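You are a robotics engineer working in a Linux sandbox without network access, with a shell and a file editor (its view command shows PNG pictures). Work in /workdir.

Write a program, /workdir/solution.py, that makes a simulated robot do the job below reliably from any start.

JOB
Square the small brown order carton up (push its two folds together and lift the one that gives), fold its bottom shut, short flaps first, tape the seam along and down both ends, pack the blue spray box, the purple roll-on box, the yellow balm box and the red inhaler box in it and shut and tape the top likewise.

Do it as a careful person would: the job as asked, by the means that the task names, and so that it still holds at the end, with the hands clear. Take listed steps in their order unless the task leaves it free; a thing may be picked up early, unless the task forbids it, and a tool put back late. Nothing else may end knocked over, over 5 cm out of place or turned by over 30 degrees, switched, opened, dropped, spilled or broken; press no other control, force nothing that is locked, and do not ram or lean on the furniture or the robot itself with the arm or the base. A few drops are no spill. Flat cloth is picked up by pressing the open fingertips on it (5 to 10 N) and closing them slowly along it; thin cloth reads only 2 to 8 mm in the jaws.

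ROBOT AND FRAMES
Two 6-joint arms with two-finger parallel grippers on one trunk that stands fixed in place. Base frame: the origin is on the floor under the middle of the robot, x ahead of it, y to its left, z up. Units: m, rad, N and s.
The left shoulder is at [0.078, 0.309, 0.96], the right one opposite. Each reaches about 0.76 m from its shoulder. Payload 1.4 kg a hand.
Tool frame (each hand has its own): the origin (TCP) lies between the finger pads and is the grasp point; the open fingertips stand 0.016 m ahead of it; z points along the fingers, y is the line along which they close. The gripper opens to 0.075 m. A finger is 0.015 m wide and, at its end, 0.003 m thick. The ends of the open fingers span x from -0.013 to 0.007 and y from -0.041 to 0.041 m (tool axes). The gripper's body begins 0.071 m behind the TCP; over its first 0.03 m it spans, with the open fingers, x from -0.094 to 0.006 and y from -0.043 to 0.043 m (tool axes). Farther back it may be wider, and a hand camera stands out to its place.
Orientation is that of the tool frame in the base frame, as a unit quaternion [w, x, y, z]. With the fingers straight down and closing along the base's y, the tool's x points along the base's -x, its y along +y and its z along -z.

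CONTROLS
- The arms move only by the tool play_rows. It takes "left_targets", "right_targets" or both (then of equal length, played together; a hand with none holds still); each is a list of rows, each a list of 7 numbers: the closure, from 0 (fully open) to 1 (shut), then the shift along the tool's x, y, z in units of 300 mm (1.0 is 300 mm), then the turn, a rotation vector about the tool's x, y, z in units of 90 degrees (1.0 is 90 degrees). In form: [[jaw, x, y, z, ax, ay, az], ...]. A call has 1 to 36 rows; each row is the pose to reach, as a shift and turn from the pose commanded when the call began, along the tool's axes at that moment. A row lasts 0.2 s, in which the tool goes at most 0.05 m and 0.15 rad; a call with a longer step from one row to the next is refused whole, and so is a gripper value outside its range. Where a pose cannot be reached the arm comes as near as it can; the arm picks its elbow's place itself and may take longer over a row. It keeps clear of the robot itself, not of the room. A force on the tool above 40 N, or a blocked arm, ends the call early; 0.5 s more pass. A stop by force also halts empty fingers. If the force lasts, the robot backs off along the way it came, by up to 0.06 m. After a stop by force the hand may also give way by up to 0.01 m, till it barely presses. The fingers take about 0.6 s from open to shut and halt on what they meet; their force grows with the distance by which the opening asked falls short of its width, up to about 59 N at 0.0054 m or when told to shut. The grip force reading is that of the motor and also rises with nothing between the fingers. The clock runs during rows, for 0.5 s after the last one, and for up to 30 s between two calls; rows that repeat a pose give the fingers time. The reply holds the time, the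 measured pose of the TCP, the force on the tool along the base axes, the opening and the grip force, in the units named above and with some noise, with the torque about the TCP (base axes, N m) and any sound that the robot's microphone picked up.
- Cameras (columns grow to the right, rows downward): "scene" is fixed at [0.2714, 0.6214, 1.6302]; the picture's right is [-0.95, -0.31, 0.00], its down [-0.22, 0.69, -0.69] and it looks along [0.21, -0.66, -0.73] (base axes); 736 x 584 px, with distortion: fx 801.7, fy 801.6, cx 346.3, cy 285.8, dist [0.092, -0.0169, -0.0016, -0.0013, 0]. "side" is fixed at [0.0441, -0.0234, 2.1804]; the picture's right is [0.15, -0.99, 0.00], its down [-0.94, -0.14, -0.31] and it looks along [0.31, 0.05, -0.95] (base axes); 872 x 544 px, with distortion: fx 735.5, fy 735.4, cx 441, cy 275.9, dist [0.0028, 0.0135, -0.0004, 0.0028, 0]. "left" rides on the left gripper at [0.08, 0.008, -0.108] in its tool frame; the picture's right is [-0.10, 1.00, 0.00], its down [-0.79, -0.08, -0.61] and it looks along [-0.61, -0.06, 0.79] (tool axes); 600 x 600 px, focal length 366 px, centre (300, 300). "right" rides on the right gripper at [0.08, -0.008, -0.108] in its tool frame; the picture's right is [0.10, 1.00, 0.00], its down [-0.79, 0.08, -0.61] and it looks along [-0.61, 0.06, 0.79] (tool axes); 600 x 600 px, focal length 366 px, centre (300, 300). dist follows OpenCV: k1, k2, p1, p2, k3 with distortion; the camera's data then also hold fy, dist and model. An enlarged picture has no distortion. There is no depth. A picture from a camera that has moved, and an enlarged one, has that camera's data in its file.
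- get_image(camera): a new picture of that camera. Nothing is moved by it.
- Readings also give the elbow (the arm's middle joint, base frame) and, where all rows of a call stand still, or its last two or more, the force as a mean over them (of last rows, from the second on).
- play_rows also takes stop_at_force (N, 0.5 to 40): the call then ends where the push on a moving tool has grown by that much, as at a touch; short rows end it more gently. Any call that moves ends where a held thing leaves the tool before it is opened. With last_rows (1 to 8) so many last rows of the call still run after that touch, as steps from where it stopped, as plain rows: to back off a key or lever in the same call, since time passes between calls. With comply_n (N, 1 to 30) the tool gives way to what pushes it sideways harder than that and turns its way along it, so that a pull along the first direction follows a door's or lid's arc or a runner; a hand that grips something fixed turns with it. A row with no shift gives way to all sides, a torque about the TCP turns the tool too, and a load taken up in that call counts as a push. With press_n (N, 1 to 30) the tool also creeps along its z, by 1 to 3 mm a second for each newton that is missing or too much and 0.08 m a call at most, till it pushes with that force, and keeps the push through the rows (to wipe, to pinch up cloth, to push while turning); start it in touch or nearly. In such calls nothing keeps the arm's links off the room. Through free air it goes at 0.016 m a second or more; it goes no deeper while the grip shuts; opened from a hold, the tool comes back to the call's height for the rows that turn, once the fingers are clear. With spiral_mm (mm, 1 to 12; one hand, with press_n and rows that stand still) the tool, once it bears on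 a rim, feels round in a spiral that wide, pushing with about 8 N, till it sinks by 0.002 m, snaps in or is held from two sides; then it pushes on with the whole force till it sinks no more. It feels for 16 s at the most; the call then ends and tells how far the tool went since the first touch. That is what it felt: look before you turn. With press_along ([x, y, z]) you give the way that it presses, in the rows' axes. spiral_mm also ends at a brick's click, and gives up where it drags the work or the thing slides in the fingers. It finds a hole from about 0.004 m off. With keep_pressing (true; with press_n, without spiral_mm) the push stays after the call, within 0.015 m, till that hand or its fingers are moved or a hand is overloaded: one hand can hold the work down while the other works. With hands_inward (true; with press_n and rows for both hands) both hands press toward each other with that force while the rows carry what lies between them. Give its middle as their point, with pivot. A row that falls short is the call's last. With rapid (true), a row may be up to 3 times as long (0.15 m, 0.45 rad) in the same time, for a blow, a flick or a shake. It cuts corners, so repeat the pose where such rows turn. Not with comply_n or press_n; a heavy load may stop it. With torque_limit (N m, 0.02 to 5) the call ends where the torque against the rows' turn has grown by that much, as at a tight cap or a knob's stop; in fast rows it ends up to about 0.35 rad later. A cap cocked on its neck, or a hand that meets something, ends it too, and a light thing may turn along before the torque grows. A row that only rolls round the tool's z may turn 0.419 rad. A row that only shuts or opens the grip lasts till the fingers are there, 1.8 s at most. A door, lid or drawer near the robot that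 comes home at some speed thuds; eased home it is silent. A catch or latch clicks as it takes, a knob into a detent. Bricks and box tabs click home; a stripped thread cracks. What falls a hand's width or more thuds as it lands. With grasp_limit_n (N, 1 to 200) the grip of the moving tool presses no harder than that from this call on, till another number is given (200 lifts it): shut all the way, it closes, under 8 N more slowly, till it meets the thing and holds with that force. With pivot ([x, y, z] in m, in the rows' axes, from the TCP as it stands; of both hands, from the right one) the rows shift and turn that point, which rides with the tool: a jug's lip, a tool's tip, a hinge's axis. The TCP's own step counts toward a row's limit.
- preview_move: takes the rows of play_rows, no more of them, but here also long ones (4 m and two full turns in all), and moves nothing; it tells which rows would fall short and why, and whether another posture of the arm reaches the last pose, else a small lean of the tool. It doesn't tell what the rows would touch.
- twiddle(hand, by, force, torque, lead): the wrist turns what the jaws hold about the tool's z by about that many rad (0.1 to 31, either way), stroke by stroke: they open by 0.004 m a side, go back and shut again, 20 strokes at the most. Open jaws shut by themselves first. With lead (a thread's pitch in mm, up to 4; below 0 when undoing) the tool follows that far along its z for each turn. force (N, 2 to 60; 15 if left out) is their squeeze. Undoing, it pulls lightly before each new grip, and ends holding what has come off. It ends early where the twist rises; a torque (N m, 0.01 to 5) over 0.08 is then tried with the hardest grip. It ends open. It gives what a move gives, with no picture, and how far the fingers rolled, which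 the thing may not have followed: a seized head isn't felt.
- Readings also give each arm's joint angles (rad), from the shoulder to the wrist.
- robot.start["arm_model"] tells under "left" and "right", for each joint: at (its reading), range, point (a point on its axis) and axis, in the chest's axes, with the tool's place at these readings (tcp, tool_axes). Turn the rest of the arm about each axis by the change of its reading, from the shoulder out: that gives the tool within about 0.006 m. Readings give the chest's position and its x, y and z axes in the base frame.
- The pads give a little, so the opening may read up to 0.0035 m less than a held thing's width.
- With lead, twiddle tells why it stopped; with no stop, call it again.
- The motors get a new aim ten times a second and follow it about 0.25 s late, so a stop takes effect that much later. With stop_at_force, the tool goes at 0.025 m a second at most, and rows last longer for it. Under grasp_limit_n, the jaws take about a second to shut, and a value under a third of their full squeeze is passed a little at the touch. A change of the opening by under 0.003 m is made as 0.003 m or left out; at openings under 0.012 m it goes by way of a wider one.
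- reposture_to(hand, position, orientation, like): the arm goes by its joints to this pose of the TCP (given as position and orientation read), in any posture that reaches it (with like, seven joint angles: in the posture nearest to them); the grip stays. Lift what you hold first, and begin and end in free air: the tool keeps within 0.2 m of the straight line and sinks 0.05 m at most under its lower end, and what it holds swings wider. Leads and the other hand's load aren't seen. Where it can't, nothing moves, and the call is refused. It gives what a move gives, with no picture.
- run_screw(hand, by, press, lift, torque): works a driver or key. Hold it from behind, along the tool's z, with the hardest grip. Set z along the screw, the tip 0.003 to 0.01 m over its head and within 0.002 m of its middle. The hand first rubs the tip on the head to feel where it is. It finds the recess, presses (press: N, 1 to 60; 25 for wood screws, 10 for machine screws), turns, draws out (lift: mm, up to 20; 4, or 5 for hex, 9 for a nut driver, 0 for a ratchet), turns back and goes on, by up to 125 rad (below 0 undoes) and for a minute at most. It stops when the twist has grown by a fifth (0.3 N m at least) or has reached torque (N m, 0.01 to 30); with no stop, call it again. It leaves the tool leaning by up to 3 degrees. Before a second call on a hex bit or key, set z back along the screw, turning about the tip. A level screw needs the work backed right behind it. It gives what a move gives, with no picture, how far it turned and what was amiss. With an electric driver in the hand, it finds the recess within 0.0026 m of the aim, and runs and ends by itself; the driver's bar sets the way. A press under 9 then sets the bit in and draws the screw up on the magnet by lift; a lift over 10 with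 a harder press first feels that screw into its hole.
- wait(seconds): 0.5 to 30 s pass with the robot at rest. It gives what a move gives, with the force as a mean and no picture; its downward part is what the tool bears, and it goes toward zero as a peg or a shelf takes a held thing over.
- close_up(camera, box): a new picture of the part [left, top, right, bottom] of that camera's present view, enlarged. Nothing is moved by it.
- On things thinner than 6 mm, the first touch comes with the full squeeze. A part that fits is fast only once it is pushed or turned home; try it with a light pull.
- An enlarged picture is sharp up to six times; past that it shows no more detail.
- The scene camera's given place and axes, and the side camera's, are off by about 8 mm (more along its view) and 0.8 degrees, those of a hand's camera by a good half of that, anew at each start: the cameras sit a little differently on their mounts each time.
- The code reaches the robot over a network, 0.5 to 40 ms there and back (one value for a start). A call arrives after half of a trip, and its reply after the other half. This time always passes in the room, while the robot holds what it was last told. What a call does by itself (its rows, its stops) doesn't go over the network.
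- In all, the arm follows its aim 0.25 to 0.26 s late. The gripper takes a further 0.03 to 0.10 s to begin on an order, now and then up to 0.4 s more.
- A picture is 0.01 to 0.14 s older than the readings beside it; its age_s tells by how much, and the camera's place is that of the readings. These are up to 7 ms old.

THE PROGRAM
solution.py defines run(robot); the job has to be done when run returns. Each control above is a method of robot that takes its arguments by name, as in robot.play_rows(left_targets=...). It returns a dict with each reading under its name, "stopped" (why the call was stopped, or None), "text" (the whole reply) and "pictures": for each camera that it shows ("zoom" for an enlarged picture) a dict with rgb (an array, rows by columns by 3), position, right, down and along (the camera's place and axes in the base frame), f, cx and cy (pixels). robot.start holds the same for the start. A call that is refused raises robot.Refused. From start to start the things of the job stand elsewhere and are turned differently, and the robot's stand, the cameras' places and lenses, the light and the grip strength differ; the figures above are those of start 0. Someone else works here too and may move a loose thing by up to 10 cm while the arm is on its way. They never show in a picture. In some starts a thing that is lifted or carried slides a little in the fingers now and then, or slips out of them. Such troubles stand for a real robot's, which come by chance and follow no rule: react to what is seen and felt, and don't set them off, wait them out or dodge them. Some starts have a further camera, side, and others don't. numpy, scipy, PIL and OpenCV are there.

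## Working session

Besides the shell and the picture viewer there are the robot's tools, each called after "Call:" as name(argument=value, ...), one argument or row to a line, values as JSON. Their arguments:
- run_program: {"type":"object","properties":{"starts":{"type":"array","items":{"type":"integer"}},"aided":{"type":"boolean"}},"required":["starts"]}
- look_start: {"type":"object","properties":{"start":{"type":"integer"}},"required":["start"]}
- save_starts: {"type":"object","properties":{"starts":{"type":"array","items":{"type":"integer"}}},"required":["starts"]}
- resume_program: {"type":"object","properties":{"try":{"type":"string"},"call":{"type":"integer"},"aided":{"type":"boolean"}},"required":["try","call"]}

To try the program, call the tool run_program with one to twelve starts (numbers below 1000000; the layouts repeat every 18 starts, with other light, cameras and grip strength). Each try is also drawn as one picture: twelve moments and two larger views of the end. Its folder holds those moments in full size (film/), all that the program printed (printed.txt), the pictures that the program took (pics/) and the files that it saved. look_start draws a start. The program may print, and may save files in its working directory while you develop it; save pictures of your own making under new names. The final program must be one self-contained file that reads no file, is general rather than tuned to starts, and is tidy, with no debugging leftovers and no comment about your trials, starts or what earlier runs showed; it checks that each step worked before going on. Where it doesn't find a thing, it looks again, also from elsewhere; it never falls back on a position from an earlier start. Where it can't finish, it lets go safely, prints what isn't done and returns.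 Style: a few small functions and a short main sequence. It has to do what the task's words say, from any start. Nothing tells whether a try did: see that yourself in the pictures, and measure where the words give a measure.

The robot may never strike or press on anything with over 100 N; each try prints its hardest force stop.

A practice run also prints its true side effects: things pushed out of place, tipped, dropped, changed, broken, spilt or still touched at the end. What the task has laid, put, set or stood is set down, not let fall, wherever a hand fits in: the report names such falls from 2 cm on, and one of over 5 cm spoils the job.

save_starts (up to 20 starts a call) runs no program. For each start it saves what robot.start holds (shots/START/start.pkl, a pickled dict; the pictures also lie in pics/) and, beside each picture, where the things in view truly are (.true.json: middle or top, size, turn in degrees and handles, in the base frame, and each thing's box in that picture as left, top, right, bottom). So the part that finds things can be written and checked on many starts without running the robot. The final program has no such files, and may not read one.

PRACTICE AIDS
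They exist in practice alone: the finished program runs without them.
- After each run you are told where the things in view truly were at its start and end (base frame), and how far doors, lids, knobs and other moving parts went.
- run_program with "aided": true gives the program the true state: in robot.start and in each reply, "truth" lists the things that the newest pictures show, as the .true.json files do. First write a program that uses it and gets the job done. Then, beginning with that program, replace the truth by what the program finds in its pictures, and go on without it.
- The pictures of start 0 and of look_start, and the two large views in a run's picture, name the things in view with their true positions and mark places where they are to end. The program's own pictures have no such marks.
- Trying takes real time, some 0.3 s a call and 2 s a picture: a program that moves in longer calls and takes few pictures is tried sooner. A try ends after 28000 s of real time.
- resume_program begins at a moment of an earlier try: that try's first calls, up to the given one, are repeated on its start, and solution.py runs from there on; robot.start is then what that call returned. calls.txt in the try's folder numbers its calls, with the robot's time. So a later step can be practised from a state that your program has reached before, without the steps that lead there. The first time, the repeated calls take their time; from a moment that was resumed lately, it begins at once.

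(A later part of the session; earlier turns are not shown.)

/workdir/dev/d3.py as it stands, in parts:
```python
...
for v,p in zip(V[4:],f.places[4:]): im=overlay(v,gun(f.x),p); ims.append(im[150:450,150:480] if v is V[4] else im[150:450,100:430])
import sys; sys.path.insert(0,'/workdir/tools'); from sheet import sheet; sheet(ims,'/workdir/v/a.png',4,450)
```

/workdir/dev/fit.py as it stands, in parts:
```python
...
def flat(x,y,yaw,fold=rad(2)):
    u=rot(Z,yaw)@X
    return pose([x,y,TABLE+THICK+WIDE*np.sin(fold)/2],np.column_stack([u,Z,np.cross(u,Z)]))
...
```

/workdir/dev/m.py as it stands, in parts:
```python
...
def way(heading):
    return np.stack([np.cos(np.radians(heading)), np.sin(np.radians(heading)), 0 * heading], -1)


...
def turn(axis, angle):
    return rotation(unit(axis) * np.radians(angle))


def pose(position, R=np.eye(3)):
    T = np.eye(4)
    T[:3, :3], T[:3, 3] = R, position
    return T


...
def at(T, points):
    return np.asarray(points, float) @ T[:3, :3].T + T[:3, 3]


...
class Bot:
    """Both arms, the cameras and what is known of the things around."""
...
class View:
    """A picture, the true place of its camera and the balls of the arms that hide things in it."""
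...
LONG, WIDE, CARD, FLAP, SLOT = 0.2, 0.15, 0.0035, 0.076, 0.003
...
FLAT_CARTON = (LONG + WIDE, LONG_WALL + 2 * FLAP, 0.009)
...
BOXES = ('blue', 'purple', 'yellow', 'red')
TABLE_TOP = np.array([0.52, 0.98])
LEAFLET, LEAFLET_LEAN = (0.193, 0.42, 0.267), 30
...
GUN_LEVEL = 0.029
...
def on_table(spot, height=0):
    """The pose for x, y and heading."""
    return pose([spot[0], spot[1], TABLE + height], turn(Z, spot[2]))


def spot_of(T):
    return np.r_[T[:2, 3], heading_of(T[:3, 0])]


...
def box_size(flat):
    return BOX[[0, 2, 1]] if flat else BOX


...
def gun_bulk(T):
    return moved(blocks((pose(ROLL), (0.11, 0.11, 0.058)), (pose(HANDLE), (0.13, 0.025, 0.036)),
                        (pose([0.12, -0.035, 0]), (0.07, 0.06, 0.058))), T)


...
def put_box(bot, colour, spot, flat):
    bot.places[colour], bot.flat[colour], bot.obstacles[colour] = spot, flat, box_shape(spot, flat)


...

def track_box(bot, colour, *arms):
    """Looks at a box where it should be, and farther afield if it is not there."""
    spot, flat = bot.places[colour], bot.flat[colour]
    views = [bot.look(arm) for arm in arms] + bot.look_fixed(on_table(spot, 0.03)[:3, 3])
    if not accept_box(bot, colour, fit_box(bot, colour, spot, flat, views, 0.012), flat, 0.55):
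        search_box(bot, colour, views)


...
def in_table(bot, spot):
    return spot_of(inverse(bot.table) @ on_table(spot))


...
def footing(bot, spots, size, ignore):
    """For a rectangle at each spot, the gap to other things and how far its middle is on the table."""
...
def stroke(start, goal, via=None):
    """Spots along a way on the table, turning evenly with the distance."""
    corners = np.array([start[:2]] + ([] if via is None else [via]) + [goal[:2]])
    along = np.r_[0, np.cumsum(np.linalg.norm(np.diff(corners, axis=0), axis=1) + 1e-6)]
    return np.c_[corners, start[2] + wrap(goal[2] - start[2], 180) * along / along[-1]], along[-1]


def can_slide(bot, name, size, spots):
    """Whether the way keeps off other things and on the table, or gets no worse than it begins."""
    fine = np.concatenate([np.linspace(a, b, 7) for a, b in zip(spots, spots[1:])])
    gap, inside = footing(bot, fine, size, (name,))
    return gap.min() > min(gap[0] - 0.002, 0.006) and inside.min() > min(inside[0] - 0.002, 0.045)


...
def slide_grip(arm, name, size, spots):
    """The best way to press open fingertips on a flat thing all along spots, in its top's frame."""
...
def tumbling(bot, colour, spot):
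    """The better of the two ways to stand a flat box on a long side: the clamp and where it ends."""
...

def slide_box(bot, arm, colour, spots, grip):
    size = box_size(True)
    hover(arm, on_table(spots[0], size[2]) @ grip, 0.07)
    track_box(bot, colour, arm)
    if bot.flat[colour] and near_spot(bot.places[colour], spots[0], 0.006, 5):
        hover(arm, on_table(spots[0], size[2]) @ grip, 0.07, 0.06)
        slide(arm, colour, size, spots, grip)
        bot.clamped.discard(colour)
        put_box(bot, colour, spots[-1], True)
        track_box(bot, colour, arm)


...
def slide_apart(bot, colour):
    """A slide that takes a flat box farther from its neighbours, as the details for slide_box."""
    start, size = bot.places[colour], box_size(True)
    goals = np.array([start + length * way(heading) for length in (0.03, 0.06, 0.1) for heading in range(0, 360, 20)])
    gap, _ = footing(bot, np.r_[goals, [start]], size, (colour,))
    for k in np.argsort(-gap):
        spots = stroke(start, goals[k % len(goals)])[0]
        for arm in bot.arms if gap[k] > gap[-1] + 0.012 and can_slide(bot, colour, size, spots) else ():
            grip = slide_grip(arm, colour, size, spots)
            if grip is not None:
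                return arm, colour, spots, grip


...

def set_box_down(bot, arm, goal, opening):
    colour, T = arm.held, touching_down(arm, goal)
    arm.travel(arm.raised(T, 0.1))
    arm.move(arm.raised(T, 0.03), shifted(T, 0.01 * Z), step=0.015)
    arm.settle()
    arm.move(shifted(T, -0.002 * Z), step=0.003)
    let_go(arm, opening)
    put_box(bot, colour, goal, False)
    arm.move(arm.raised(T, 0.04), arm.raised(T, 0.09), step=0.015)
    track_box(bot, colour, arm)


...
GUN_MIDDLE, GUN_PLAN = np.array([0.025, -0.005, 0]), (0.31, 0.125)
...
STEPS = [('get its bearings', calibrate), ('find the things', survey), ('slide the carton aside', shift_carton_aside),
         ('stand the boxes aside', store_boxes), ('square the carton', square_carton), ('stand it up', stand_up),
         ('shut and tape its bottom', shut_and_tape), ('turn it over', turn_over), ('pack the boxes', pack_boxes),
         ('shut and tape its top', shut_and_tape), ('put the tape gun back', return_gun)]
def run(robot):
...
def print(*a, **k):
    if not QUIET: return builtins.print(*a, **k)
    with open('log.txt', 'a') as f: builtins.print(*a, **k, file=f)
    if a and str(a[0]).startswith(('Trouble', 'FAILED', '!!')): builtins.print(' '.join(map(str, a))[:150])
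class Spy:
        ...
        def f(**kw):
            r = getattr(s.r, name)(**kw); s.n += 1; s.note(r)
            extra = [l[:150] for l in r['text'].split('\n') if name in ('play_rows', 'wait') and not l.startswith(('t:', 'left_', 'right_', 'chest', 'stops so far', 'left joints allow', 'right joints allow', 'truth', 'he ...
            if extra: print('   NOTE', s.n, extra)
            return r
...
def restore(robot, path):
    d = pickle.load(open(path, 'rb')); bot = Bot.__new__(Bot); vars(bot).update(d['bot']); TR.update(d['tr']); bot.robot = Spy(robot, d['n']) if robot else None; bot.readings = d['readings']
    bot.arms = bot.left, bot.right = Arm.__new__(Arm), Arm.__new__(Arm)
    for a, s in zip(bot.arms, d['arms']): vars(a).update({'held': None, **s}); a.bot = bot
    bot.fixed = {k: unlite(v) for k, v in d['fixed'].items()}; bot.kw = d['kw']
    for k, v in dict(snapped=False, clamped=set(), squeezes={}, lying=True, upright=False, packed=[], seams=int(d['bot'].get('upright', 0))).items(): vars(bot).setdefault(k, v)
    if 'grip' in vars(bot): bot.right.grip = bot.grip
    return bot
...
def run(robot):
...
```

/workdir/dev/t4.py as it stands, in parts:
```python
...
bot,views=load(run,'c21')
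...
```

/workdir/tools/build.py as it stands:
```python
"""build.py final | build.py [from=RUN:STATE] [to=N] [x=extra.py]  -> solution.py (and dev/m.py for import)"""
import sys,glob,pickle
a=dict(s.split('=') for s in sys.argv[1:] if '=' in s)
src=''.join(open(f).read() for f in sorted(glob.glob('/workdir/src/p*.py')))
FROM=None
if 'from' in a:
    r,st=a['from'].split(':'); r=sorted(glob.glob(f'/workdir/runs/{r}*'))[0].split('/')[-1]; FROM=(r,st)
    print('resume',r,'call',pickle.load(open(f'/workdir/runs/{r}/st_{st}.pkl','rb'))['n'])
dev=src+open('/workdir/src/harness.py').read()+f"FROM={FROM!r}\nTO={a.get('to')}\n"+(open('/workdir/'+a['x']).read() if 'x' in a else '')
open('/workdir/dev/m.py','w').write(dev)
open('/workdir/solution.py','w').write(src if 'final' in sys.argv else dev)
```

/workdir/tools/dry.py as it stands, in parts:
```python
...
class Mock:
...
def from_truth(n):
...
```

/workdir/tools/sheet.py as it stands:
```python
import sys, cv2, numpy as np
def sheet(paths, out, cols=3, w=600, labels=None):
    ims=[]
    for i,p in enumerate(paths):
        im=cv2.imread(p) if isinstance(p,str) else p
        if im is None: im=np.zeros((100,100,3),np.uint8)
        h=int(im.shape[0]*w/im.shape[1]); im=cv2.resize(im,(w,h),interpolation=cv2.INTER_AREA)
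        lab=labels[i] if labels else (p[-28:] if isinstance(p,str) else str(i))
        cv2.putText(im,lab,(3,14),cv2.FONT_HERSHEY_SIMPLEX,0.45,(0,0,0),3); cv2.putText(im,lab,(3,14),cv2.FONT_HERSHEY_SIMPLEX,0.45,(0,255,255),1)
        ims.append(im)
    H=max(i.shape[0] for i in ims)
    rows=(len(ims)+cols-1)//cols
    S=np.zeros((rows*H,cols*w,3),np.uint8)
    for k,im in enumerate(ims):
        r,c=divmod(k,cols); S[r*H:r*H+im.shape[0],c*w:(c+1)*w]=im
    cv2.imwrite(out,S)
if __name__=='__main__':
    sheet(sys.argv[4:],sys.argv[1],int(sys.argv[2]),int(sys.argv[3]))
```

```bash
cd /workdir; cat > tools/dry2.py <<'E'
"""dry2.py SEED: dry run of layout SEED%18 with noisy placements and things moved by someone else"""
import sys; sys.path.insert(0,'/workdir/tools'); sys.path.insert(0,'/tmp/frozen')
import m
from dry import *
seed=int(sys.argv[1]); n=seed%18; rng=np.random.default_rng(seed); from_truth(n); events=[]
def jiggle(bot,c,mm,deg,least=0.001,exact=False):
    size=box_size(bot.flat[c])
    for _ in range(60):
        d=np.r_[rng.uniform(0.04,0.1)*way(rng.uniform(0,360))[:2],rng.uniform(-deg,deg)] if exact else rng.normal(0,1,3)*[mm/1e3,mm/1e3,deg]
        s=bot.places[c]+d; g,i=footing(bot,[s],size,(c,))
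        if g[0]>least and i[0]>0.05 and (not exact or m.can_slide(bot,c,size,np.array([bot.places[c],s]))): return put_box(bot,c,s,bot.flat[c]) or d
def then(name,f):
    g=getattr(m,name)
    def h(*a,**k):
        r=g(*a,**k); f(*a,**k); return r
    setattr(m,name,h)
then('slide_box',lambda bot,arm,c,*a: jiggle(bot,c,4,5)); then('tumble',lambda bot,c: jiggle(bot,c,4,2.5)); then('set_box_down',lambda bot,arm,*a: [jiggle(bot,c,2,0.7) for c in BOXES if c in bot.obstacles and bot.places[c] is a[0] or c in bot.obstacles and np.allclose(bot.places[c],a[0])])
def moved_box(bot,c,*arms):
    if arms and len(events)<2 and rng.random()<0.04: events.append((bot.robot.n,c,jiggle(bot,c,0,20,0.008,True)))
then('track_box',moved_box)
def moved_gun(bot,*arms):
    if arms and len(events)<2 and rng.random()<0.06:
        for _ in range(40):
            d=np.r_[rng.uniform(0.04,0.1)*way(rng.uniform(0,360))[:2],rng.uniform(-20,20)]; s=bot.places['gun']+d; g,i=footing(bot,[s],GUN_PLAN,('gun',))
            if g[0]>0.008 and i[0]>0.08: bot.places['gun'],bot.obstacles['gun']=s,gun_bulk(on_table(s,GUN_LEVEL)); events.append((bot.robot.n,'gun',d)); return
m.track_gun=moved_gun
survey0=m.STEPS[1][1]
def survey1(bot):
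    survey0(bot); bot.table=bot.table@pose(rng.normal(0,0.004,3)*[1,1,0],turn(Z,rng.normal(0,0.4)))
    for c in BOXES: jiggle(bot,c,8,6,0.008)
m.STEPS[1]=('-',survey1)
m.find_gun=lambda *a: None; m._tc=lambda *a: 1; View.share=lambda *a: (1,1); m.TRIES=3; m.take_stock=lambda bot: None
mock=Mock(n); d='/tmp/mock2/%d'%seed; os.makedirs(d,exist_ok=True); os.chdir(d); m.Fit=FakeFit
m.keep_views=lambda *a: None
_dump=m.dump; m.dump=lambda bot,name,quiet=False,**k: _dump(bot,name,quiet,**k) if name=='fail' else None
send=Bot.send
def s2(self,*a,**k): mock.bot=self; return send(self,*a,**k)
Bot.send=s2
out=io.StringIO()
with contextlib.redirect_stdout(out): m.run(mock)
o=out.getvalue(); open('out.txt','w').write(o); L=o.split('\n')
print(seed,n,'FAILED' if 'FAILED' in o else 'ok','t=%.0f'%mock.t,[(e[0],e[1]) for e in events],*['\n    '+l[:170] for l in dict.fromkeys(L) if l.startswith(('Trouble','!!'))][:5])
E
python3 tools/build.py; mkdir -p /tmp/frozen; cp dev/m.py /tmp/frozen/m.py; export OMP_NUM_THREADS=1 OPENBLAS_NUM_THREADS=1; time (python3 tools/dry2.py 18 & python3 tools/dry2.py 21; wait)
```

```text
18 0 ok t=1706 [(133, 'red')]
21 3 ok t=1739 [(124, 'yellow')]
real	0m38.751s
user	1m7.042s
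sys	0m6.157s
```

```bash
cd /workdir; export OMP_NUM_THREADS=1 OPENBLAS_NUM_THREADS=1; (seq 100 171 | xargs -P 2 -I{} sh -c 'timeout 400 python3 tools/dry2.py {} 2>&1 | tail -8' > /tmp/stress1.txt 2>&1 &) ; cat tools/ends.py; python3 tools/ends.py 163
```

```text
import sys,cv2,numpy as np,glob
ims=[]
for d in sorted(glob.glob(f'/workdir/runs/{sys.argv[1]}_start*')):
    im=cv2.imread(d+'/film.png')[600:1000,60:580].copy(); cv2.putText(im,d.split('start')[-1],(5,25),0,0.8,(0,255,255),2); ims.append(im)
ims+=[0*ims[0]]*(-len(ims)%3)
cv2.imwrite('/workdir/v/ends.png',np.vstack([np.hstack(ims[k:k+3]) for k in range(0,len(ims),3)]))
```

View /workdir/runs/163_start3021/film.png

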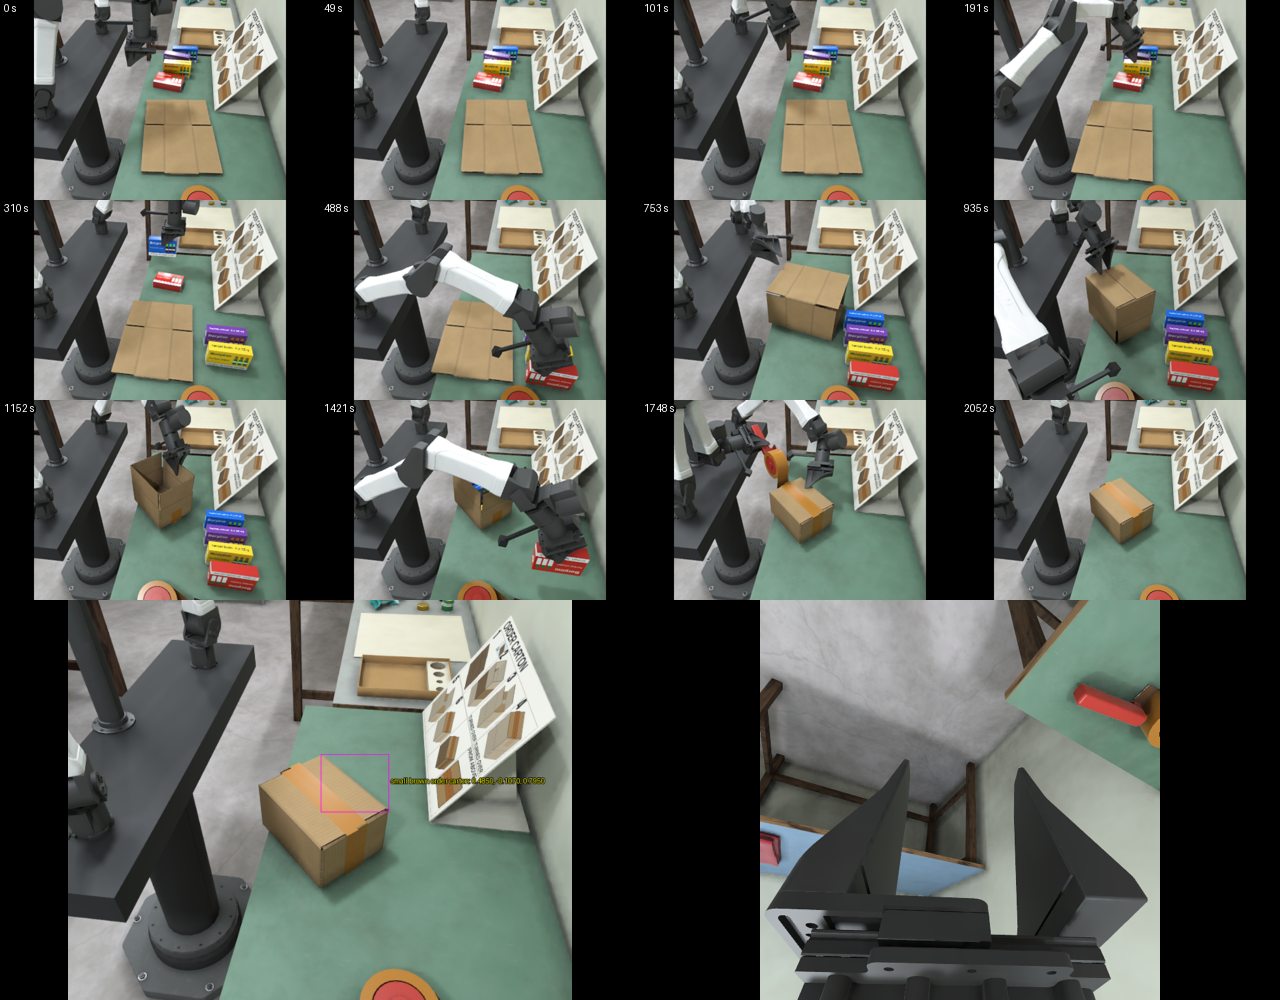

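View /workdir/v/ends.png

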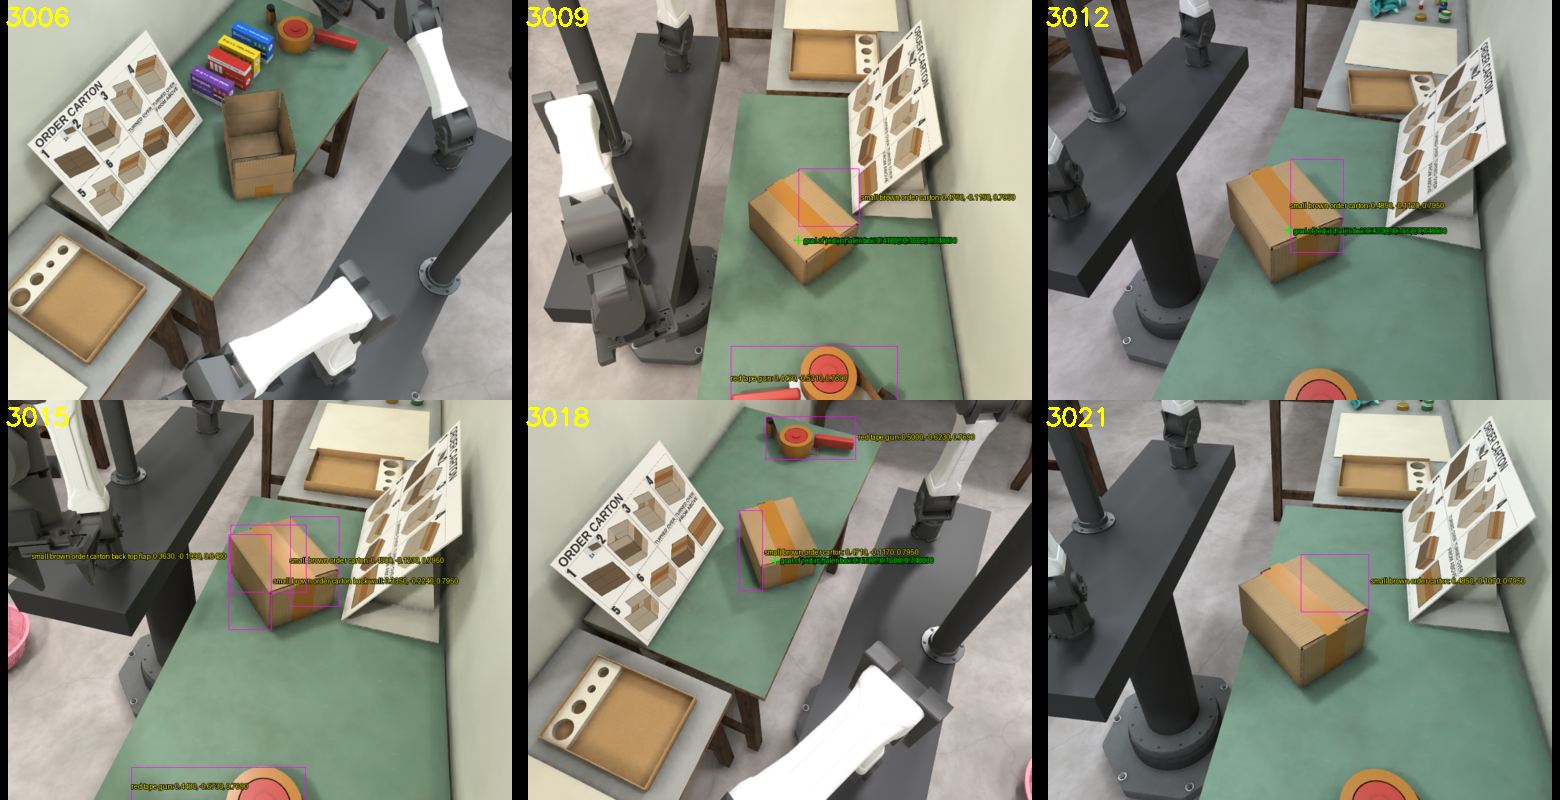

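```bash
cd /workdir; head -3 runs/163_start3021/calls.txt; awk '$2>1640 && $2<1800' runs/163_start3021/calls.txt | tr '\n' ';' | sed 's/ s play_rows//g' | cut -c1-2000; cat /tmp/stress1.txt
```

```text
1 3.0 s play_rows
2 7.2 s play_rows
3 7.2 s get_image
1036 1640.4;1037 1642.4;1038 1649.4;1039 1649.4 s get_image;1040 1649.5 s close_up;1041 1649.5 s close_up;1042 1651.1;1043 1651.9;1044 1652.6;1045 1653.3;1046 1655.1;1047 1656.2;1048 1658.0;1049 1660.5;1050 1667.9;1051 1667.9 s get_image;1052 1668.0 s close_up;1053 1668.0 s close_up;1054 1668.5 s get_image;1055 1668.5 s get_image;1056 1668.6 s close_up;1057 1668.7 s close_up;1058 1672.0;1059 1674.1;1060 1675.5;1061 1678.6;1062 1680.0;1063 1681.3;1064 1682.6;1065 1684.6;1066 1687.1;1067 1688.6;1068 1691.3;1069 1692.7;1070 1694.0;1071 1695.8;1072 1698.9;1073 1701.8;1074 1703.1;1075 1704.6;1076 1707.7;1077 1708.8;1078 1709.5;1079 1710.3;1080 1712.4;1081 1718.2;1082 1719.5;1083 1724.5;1084 1728.6;1085 1728.7 s get_image;1086 1728.7 s get_image;1087 1728.8 s close_up;1088 1728.8 s close_up;1089 1731.4;1090 1734.2;1091 1735.5;1092 1736.8;1093 1739.4;1094 1740.7;1095 1742.1;1096 1743.8;1097 1745.2;1098 1748.3;1099 1750.1;1100 1752.8;1101 1754.0;1102 1756.1;1103 1762.4;1104 1770.2;1105 1773.4;1106 1776.2;1107 1777.5;1108 1779.6;1109 1780.4;1110 1781.3;1111 1783.3;1112 1783.3 s get_image;1113 1783.4 s close_up;1114 1783.4 s close_up;1115 1785.4;1116 1786.2;1117 1787.1;1118 1788.2;1119 1789.0;1120 1790.3;1121 1791.1;1122 1795.2;1123 1796.0;1124 1796.7;
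101 11 FAILED t=114 [] 
    !! call 75 store_boxes:1693 
    Trouble: there is no way to move the boxes 
    !! call 83 store_boxes:1693 
    !! call 91 store_boxes:1693
```

```bash
cd /workdir; ls runs/163_start3021/pics | grep png | awk -F_ '$1>1060 && $1<1200' | tr '\n' ' '; cat /tmp/mock2/101/out.txt | cut -c1-200 | head -20; cat /tmp/stress1.txt
```

```text
1067_left.png 1068_zoom.png 1069_zoom.png 1099_right.png 1100_zoom.png 1101_zoom.png 1112_left.png 1113_zoom.png 1114_zoom.png 1115_right.png 1116_left.png 1117_zoom.png 1118_zoom.png 1146_left.png 1147_right.png 1148_zoom.png 1149_zoom.png 1174_right.png 1175_zoom.png 1176_zoom.png 1188_left.png 1191_right.png 1193_scene.png 1194_side.png 1195_zoom.png 1196_zoom.png == 1 -: call 0 t=0 real 0 cpu 0
== 2 -: call 2 t=7 real 0 cpu 0
== 3 slide the carton aside: call 19 t=23 real 0 cpu 0
  35 slide_box left blue [  0.383   0.172 -65.738] flat 0s
  57 tumble blue [  0.324   0.151 -77.845]  0s
  75 carry_box right blue [  0.634  -0.444 180.979]  0s
!! call 75 store_boxes:1693
Trouble: there is no way to move the boxes
!! call 83 store_boxes:1693
Trouble: there is no way to move the boxes
!! call 91 store_boxes:1693
Trouble: there is no way to move the boxes
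FAILED at call 91 run:2794 Trouble('gave up')
== state fail call 91 t=114
101 11 FAILED t=114 [] 
    !! call 75 store_boxes:1693 
    Trouble: there is no way to move the boxes 
    !! call 83 store_boxes:1693 
    !! call 91 store_boxes:1693
```

```bash
cd /workdir; P=runs/163_start3021/pics; python3 tools/sheet.py v/a.png 4 400 $P/1112_left.png $P/1113_zoom.png $P/1114_zoom.png $P/1115_right.png $P/1146_left.png $P/1147_right.png $P/1148_zoom.png $P/1149_zoom.png $P/1174_right.png $P/1175_zoom.png $P/1176_zoom.png $P/1188_left.png; cat > dev/u4.py <<'E'
import m,sys
from m import *
def draw(bot,extra=()):
    im=np.full((420,640,3),255,np.uint8); px=lambda P:np.round(np.c_[(0.55-np.asarray(P)[:,1])*520,(0.9-np.asarray(P)[:,0])*520]).astype(np.int32)
    def rect(s,size): return at(on_table(s),np.array([[1,1,0],[-1,1,0],[-1,-1,0],[1,-1,0]])*np.r_[size[:2],0]/2)
    cv2.fillPoly(im,[px(rect(spot_of(bot.table@pose(TABLE_TOP[0]/2*X)),TABLE_TOP))],(200,230,200))
    cv2.fillPoly(im,[px(rect(bot.places['leaflet'],LEAFLET))],(180,180,180)); cv2.fillPoly(im,[px(rect(bot.places['gun'],GUN_PLAN))],(0,100,255))
    cv2.fillPoly(im,[px(rect(bot.places['carton'],FLAT_CARTON if bot.lying else (LONG,WIDE)))],(110,160,200))
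    for c,col in (('blue',(255,80,0)),('purple',(160,0,130)),('yellow',(0,210,230)),('red',(0,0,230))):
        if c not in bot.packed: cv2.fillPoly(im,[px(rect(bot.places[c],box_size(bot.flat[c])))],col)
    for a in bot.arms: cv2.circle(im,tuple(px([a.shoulder])[0]),6,(0,0,0),-1); cv2.circle(im,tuple(px([a.shoulder])[0]),260,(255,150,150))
    return im
if __name__=='__main__':
    ims=[]
    for s in sys.argv[1:]:
        bot=restore(None,f'/tmp/mock2/{s}/st_fail.pkl'); im=draw(bot); cv2.putText(im,s,(5,25),0,0.9,(0,0,0),2); ims.append(im)
    ims+=[0*ims[0]]*(-len(ims)%2)
    cv2.imwrite('/workdir/v/b.png',np.vstack([np.hstack(ims[k:k+2]) for k in range(0,len(ims),2)]))
E
cat /tmp/stress1.txt | grep -v "^    !!"; cd dev; python3 u4.py $(grep FAILED /tmp/stress1.txt | cut -d' ' -f1)
```

```text
101 11 FAILED t=114 [] 
    Trouble: there is no way to move the boxes 
```

View /workdir/v/a.png

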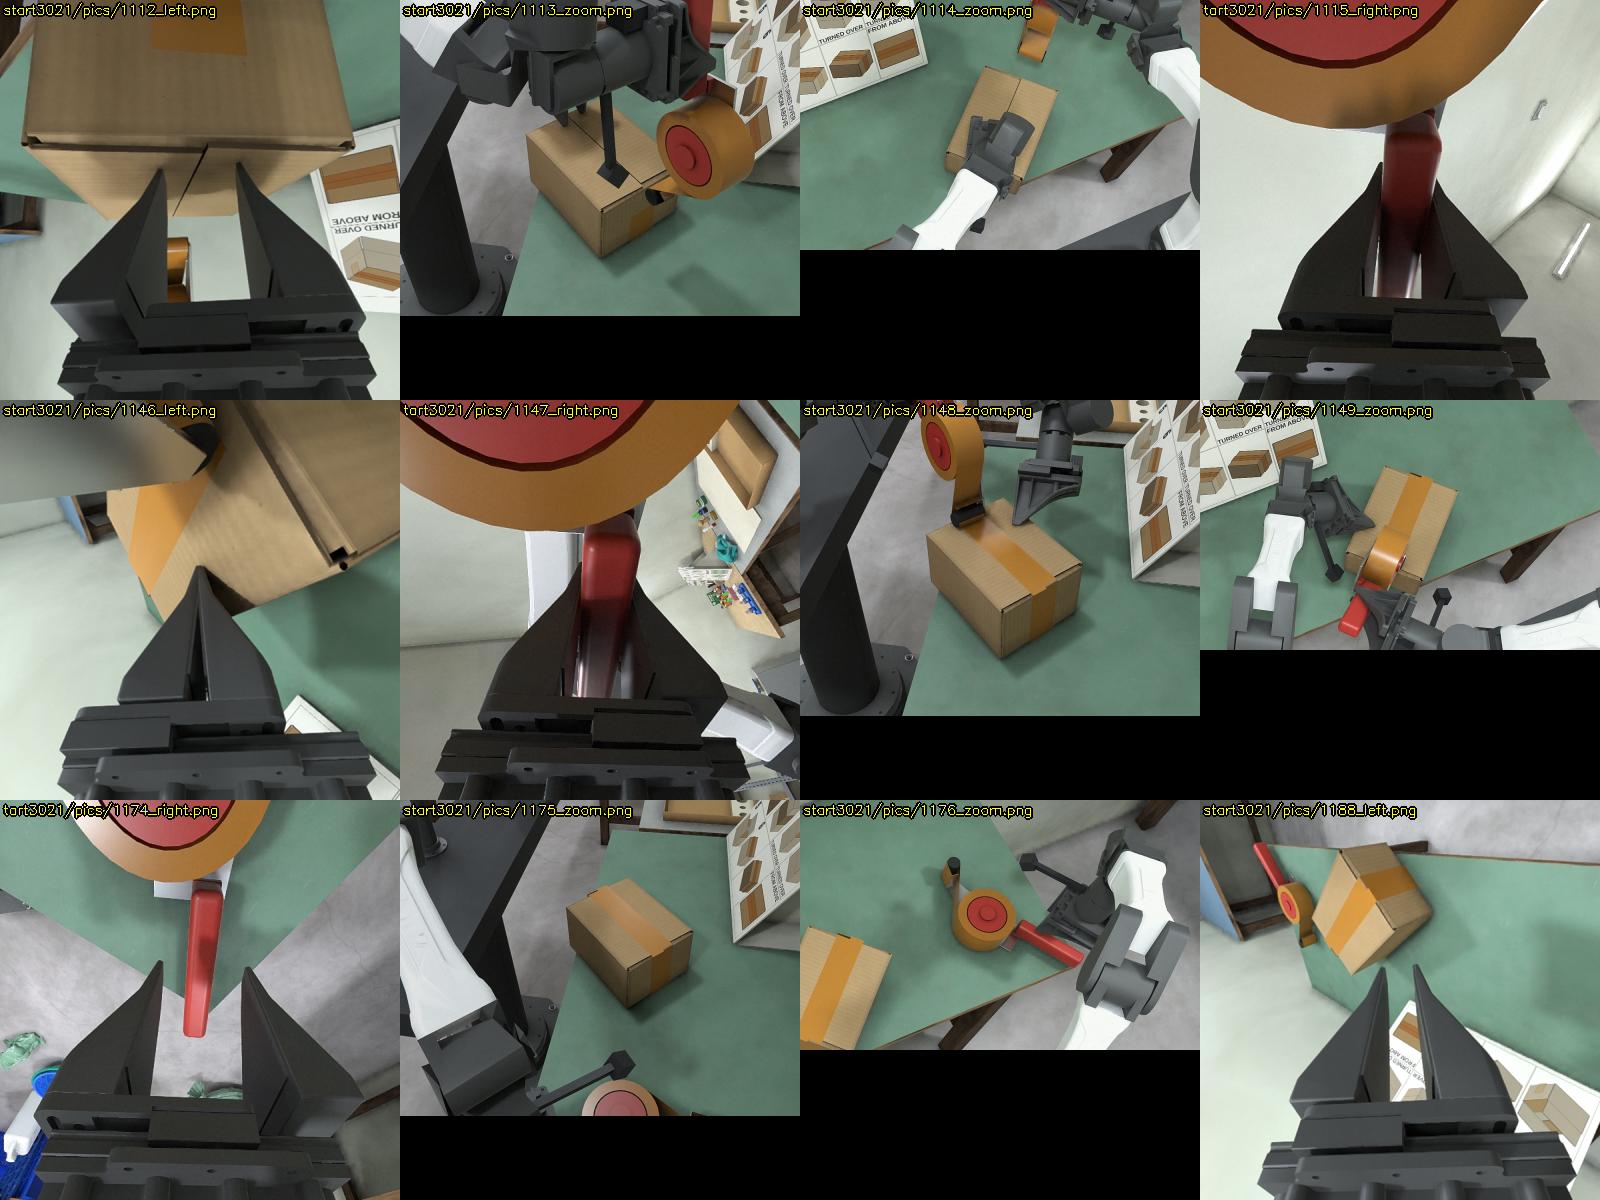

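View /workdir/v/b.png

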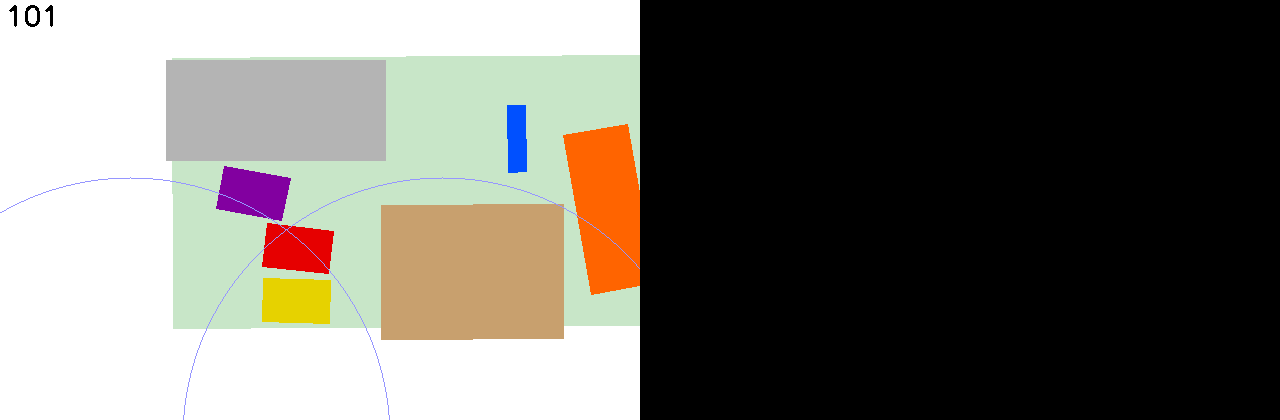

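```bash
cd /workdir/dev; cat > u5.py <<'E'
import m,sys
from m import *
bot=restore(None,f'/tmp/mock2/{sys.argv[1]}/st_fail.pkl'); size=box_size(True)
for c in BOXES:
    print(c,bot.places[c],bot.flat[c],in_table(bot,bot.places[c]),footing(bot,[bot.places[c]],box_size(bot.flat[c]),(c,)))
    if not bot.flat[c]: continue
    start=bot.places[c]; cl,_=tumbling(bot,c,start); print('  tumble',cl and cl.score)
    goals = np.array([start + length * way(heading) for length in (0.03, 0.06, 0.1,0.15) for heading in range(0, 360, 20)])
    gap, _ = footing(bot, np.r_[goals, [start]], size, (c,))
    for k in np.argsort(-gap)[:30]:
        spots = stroke(start, goals[k % len(goals)])[0]
        if can_slide(bot, c, size, spots): print('   ',(spots[-1]-start),round(gap[k],4),[slide_grip(a,c,size,spots) is not None for a in bot.arms])
E
python3 u5.py 101; sleep 420; grep -v "^    !!" /tmp/stress1.txt
```

```text
blue [  0.634  -0.444 180.979] False [   0.361   -0.172 -179.319] (array([0.063]), array([0.159]))
purple [ 0.529  0.064 79.048] True [ 0.259  0.336 78.75 ] (array([0.009]), array([0.154]))
  tumble None
    [-0.005 -0.03   0.   ] 0.0073 [True, True]
yellow [  0.323  -0.019 -91.864] True [  0.052   0.254 -92.161] (array([0.014]), array([0.052]))
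  tumble None
    [-0.005  0.03   0.   ] 0.0212 [True, True]
red [ 0.423 -0.022 83.489] True [ 0.152  0.251 83.191] (array([0.01]), array([0.152]))
  tumble None
    [-0.005 -0.03   0.   ] 0.0112 [True, True]
    [-0.01  -0.059  0.   ] 0.009 [True, True]
    [0.005 0.03  0.   ] 0.0075 [True, True]
    [-0.005  0.03   0.   ] 0.0069 [True, True]
    [0.01  0.059 0.   ] 0.0066 [True, True]
101 11 FAILED t=114 [] 
    Trouble: there is no way to move the boxes 
100 10 ok t=1723 [(573, 'purple'), (639, 'yellow')]
102 12 ok t=1660 [(436, 'gun')]
103 13 ok t=1737 [(55, 'blue')]
104 14 ok t=1727 [(73, 'purple'), (645, 'yellow')]
105 15 ok t=1726 [(469, 'gun'), (595, 'purple')]
106 16 ok t=1675 [(139, 'blue')]
107 17 ok t=1703 [(175, 'blue')]
108 0 ok t=1731 []
109 1 ok t=1743 [(24, 'yellow'), (105, 'purple')]
110 2 ok t=1836 [(95, 'purple'), (246, 'blue')]
111 3 ok t=1736 [(137, 'yellow')]
112 4 ok t=1727 []
114 6 ok t=1678 []
113 5 ok t=1732 []
115 7 ok t=1724 []
116 8 ok t=1750 [(84, 'purple'), (180, 'blue')]
118 10 ok t=1716 [(42, 'purple'), (459, 'gun')]
117 9 ok t=1682 [(64, 'purple'), (122, 'red')]
119 11 ok t=1752 [(153, 'yellow')]
120 12 ok t=1666 [(42, 'purple'), (465, 'gun')]
121 13 ok t=1805 [(508, 'gun'), (572, 'gun')]
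122 14 ok t=1726 [(469, 'gun'), (745, 'red')]
123 15 ok t=1750 [(55, 'purple'), (60, 'purple')]
124 16 ok t=1668 [(57, 'yellow'), (486, 'gun')]
```

```bash
cd /workdir; python3 - <<'E'
import sys; sys.path.insert(0,'tools'); from ed import *
sub(p5,'''    goals = np.array([start + length * way(heading) for length in (0.03, 0.06, 0.1) for heading in range(0, 360, 20)])
    gap, _ = footing(bot, np.r_[goals, [start]], size, (colour,))
    for k in np.argsort(-gap):
        spots = stroke(start, goals[k % len(goals)])[0]
        for arm in bot.arms if gap[k] > gap[-1] + 0.012 and can_slide(bot, colour, size, spots) else ():
''','''    shifts = np.array([0 * X] + [length * way(heading) for length in (0.03, 0.06, 0.1, 0.15) for heading in range(0, 360, 5)])
    gap, _ = footing(bot, start + shifts, size, (colour,))
    for k in np.argsort(0.1 * np.linalg.norm(shifts, axis=1) - gap):
        spots = stroke(start, start + shifts[k])[0]
        for arm in bot.arms if gap[k] > gap[0] + 0.012 and can_slide(bot, colour, size, spots) else ():
''')
E
python3 tools/build.py; cp dev/m.py /tmp/frozen/m.py; export OMP_NUM_THREADS=1 OPENBLAS_NUM_THREADS=1; python3 tools/dry2.py 101; head -22 /tmp/mock2/101/out.txt; sleep 400;  grep -v "^    !!" /tmp/stress1.txt | tail -n +27
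```

```text
101 11 ok t=1762 [(158, 'purple')]
== 1 -: call 0 t=0 real 0 cpu 0
== 2 -: call 2 t=7 real 0 cpu 0
== 3 slide the carton aside: call 19 t=23 real 0 cpu 0
  35 slide_box left blue [  0.383   0.172 -65.738] flat 0s
  57 tumble blue [  0.324   0.151 -77.845]  1s
  75 carry_box right blue [  0.634  -0.444 180.979]  0s
  91 slide_box left yellow [  0.323   0.131 -91.864] flat 0s
  113 tumble red [  0.365  -0.015 263.489]  0s
  131 carry_box right red [  0.642  -0.37  180.522]  0s
  153 tumble purple [  0.472   0.075 259.048]  0s
  158 carry_box right purple [  0.542   0.12  252.733]  0s
  176 carry_box right purple [  0.641  -0.297 180.069]  1s
  198 tumble yellow [ 0.381  0.133 93.453]  1s
  216 carry_box left yellow [ 0.378 -0.013  0.036]  0s
  234 carry_box right yellow [ 0.664 -0.512  1.019]  0s
== 4 stand the boxes aside: call 234 t=307 real 11 cpu 8
  277 pushed at 5.5 caught True believed fold 25
== 5 square the carton: call 419 t=939 real 3 cpu 2
  435 carton [  0.415  -0.17  131.   ] fold 85 [0. 0. 0. 0.] False  None  q 0.90 [100, 100, 100]
== 6 stand it up: call 435 t=964 real 2 cpu 1
  441 carton [  0.415  -0.17  131.   ] fold 85 [0. 0. 0. 0.] False  None  q 0.90 [100, 100, 100, 100]
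  450 carton [  0.415  -0.17  131.   ] fold 90 [0. 0. 0. 0.] False  None  q 0.90 [100, 100, 100, 100]
126 0 ok t=1714 [(619, 'blue'), (893, 'gun')]
125 17 ok t=1729 []
127 1 ok t=1813 []
128 2 ok t=1786 [(64, 'red'), (100, 'purple')]
130 4 ok t=1732 [(24, 'red')]
129 3 ok t=1763 [(653, 'purple'), (676, 'purple')]
131 5 ok t=1731 []
132 6 ok t=1704 []
133 7 ok t=1708 [(512, 'gun')]
134 8 FAILED t=1756 [(68, 'purple'), (935, 'gun')] 
    Trouble: there is no way to move the tape gun 
135 9 ok t=1758 [(55, 'red'), (553, 'gun')]
136 10 ok t=1769 [(113, 'red'), (932, 'gun')]
137 11 ok t=1759 [(153, 'purple')]
138 12 ok t=1708 [(524, 'gun'), (747, 'blue')]
139 13 ok t=1757 []
140 14 ok t=1744 [(153, 'blue'), (923, 'gun')]
141 15 ok t=1762 [(60, 'purple'), (150, 'red')]
142 16 ok t=1671 []
143 17 ok t=1757 []
144 0 ok t=1718 [(109, 'blue')]
145 1 ok t=1788 [(77, 'red')]
146 2 ok t=1778 [(742, 'red')]
148 4 FAILED t=148 [(95, 'yellow')] 
    Trouble: there is no way to move the boxes 
147 3 ok t=1733 []
149 5 ok t=1767 [(101, 'red'), (657, 'yellow')]
151 7 FAILED t=278 [(85, 'purple'), (125, 'purple')] 
    Trouble: there is no way to move the boxes 
```

```bash
cd /workdir/dev; python3 u4.py 134 148 151; for s in 134 148 151; do grep -E "box|tumble" /tmp/mock2/$s/out.txt | cut -c1-100| head -24; echo; done; python3 u5.py 148;  python3 u5.py 151
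```

```text
  43 tumble yellow [  0.468  -0.037 143.86 ]  1s
  62 carry_box right yellow [  0.311  -0.599 -44.764]  1s
  68 tumble purple [  0.481   0.038 133.037] flat 1s
  90 tumble purple [  0.442   0.001 315.075]  1s
  108 carry_box right purple [  0.407  -0.503 -45.875]  0s
  124 slide_box right red [ 0.377 -0.018 90.   ] flat 0s
  146 tumble red [ 0.435 -0.022 90.585]  0s
  164 carry_box right red [  0.459  -0.453 -45.242]  0s
  180 slide_box left blue [  0.377  -0.018 -90.   ] flat 0s
  202 tumble blue [ 0.44  -0.017 90.431]  0s
  220 carry_box left blue [  0.382  -0.053 134.946]  0s
  240 carry_box right blue [  0.358  -0.551 -45.127]  0s
== 4 stand the boxes aside: call 240 t=333 real 7 cpu 7
  643 carry_box right blue [ 0.331 -0.356 12.152]  0s
  693 carry_box right yellow [  0.243  -0.504 -47.843]  0s
  743 carry_box right purple [  0.243  -0.509 -46.594]  0s
  793 carry_box right red [  0.319  -0.394 -19.238]  0s
== 9 pack the boxes: call 827 t=1515 real 19 cpu 18

  37 carry_box right red [ 0.671 -0.335  0.203]  0s
  55 slide_box left yellow [  0.375   0.012 -90.   ] flat 0s
  77 tumble yellow [ 0.436  0.013 90.68 ]  0s
  95 carry_box right yellow [ 0.737 -0.221  4.218]  0s
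!! call 95 store_boxes:1693
Trouble: there is no way to move the boxes
!! call 103 store_boxes:1693
Trouble: there is no way to move the boxes
!! call 111 store_boxes:1693
Trouble: there is no way to move the boxes

  40 carry_box right red [  0.637  -0.453 180.535]  0s
  62 tumble yellow [  0.427  -0.002 -87.454]  0s
  80 carry_box right yellow [  0.633  -0.317 180.794]  0s
  85 slide_box left purple [  0.415   0.076 -22.782] flat 0s
  107 tumble purple [  0.434   0.132 162.272]  1s
  125 carry_box right purple [  0.641  -0.174 182.838]  1s
  147 tumble blue [ 0.384  0.232 54.   ]  1s
  166 carry_box left blue [ 0.352 -0.021  0.69 ]  0s
  184 carry_box right blue [ 0.635 -0.245  1.182]  0s
!! call 184 store_boxes:1693
Trouble: there is no way to move the boxes
!! call 192 store_boxes:1693
Trouble: there is no way to move the boxes
!! call 200 store_boxes:1693
Trouble: there is no way to move the boxes

blue [  0.476   0.255 -11.043] False [  0.152   0.423 -11.266] (array([0.01]), array([0.067]))
purple [ 0.477  0.206 -7.519] False [ 0.153  0.373 -7.742] (array([0.011]), array([0.117]))
yellow [ 0.737 -0.221  4.218] False [ 0.411 -0.054  3.995] (array([0.075]), array([0.109]))
red [ 0.671 -0.335  0.203] False [ 0.344 -0.168 -0.02 ] (array([0.046]), array([0.176]))
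blue [ 0.635 -0.245  1.182] False [ 0.417 -0.03   0.674] (array([0.034]), array([0.103]))
purple [  0.641  -0.174 182.838] False [   0.425    0.041 -177.669] (array([0.014]), array([0.095]))
yellow [  0.633  -0.317 180.794] False [   0.415   -0.101 -179.714] (array([0.036]), array([0.105]))
red [  0.637  -0.453 180.535] False [   0.418   -0.237 -179.973] (array([0.049]), array([0.102]))
```

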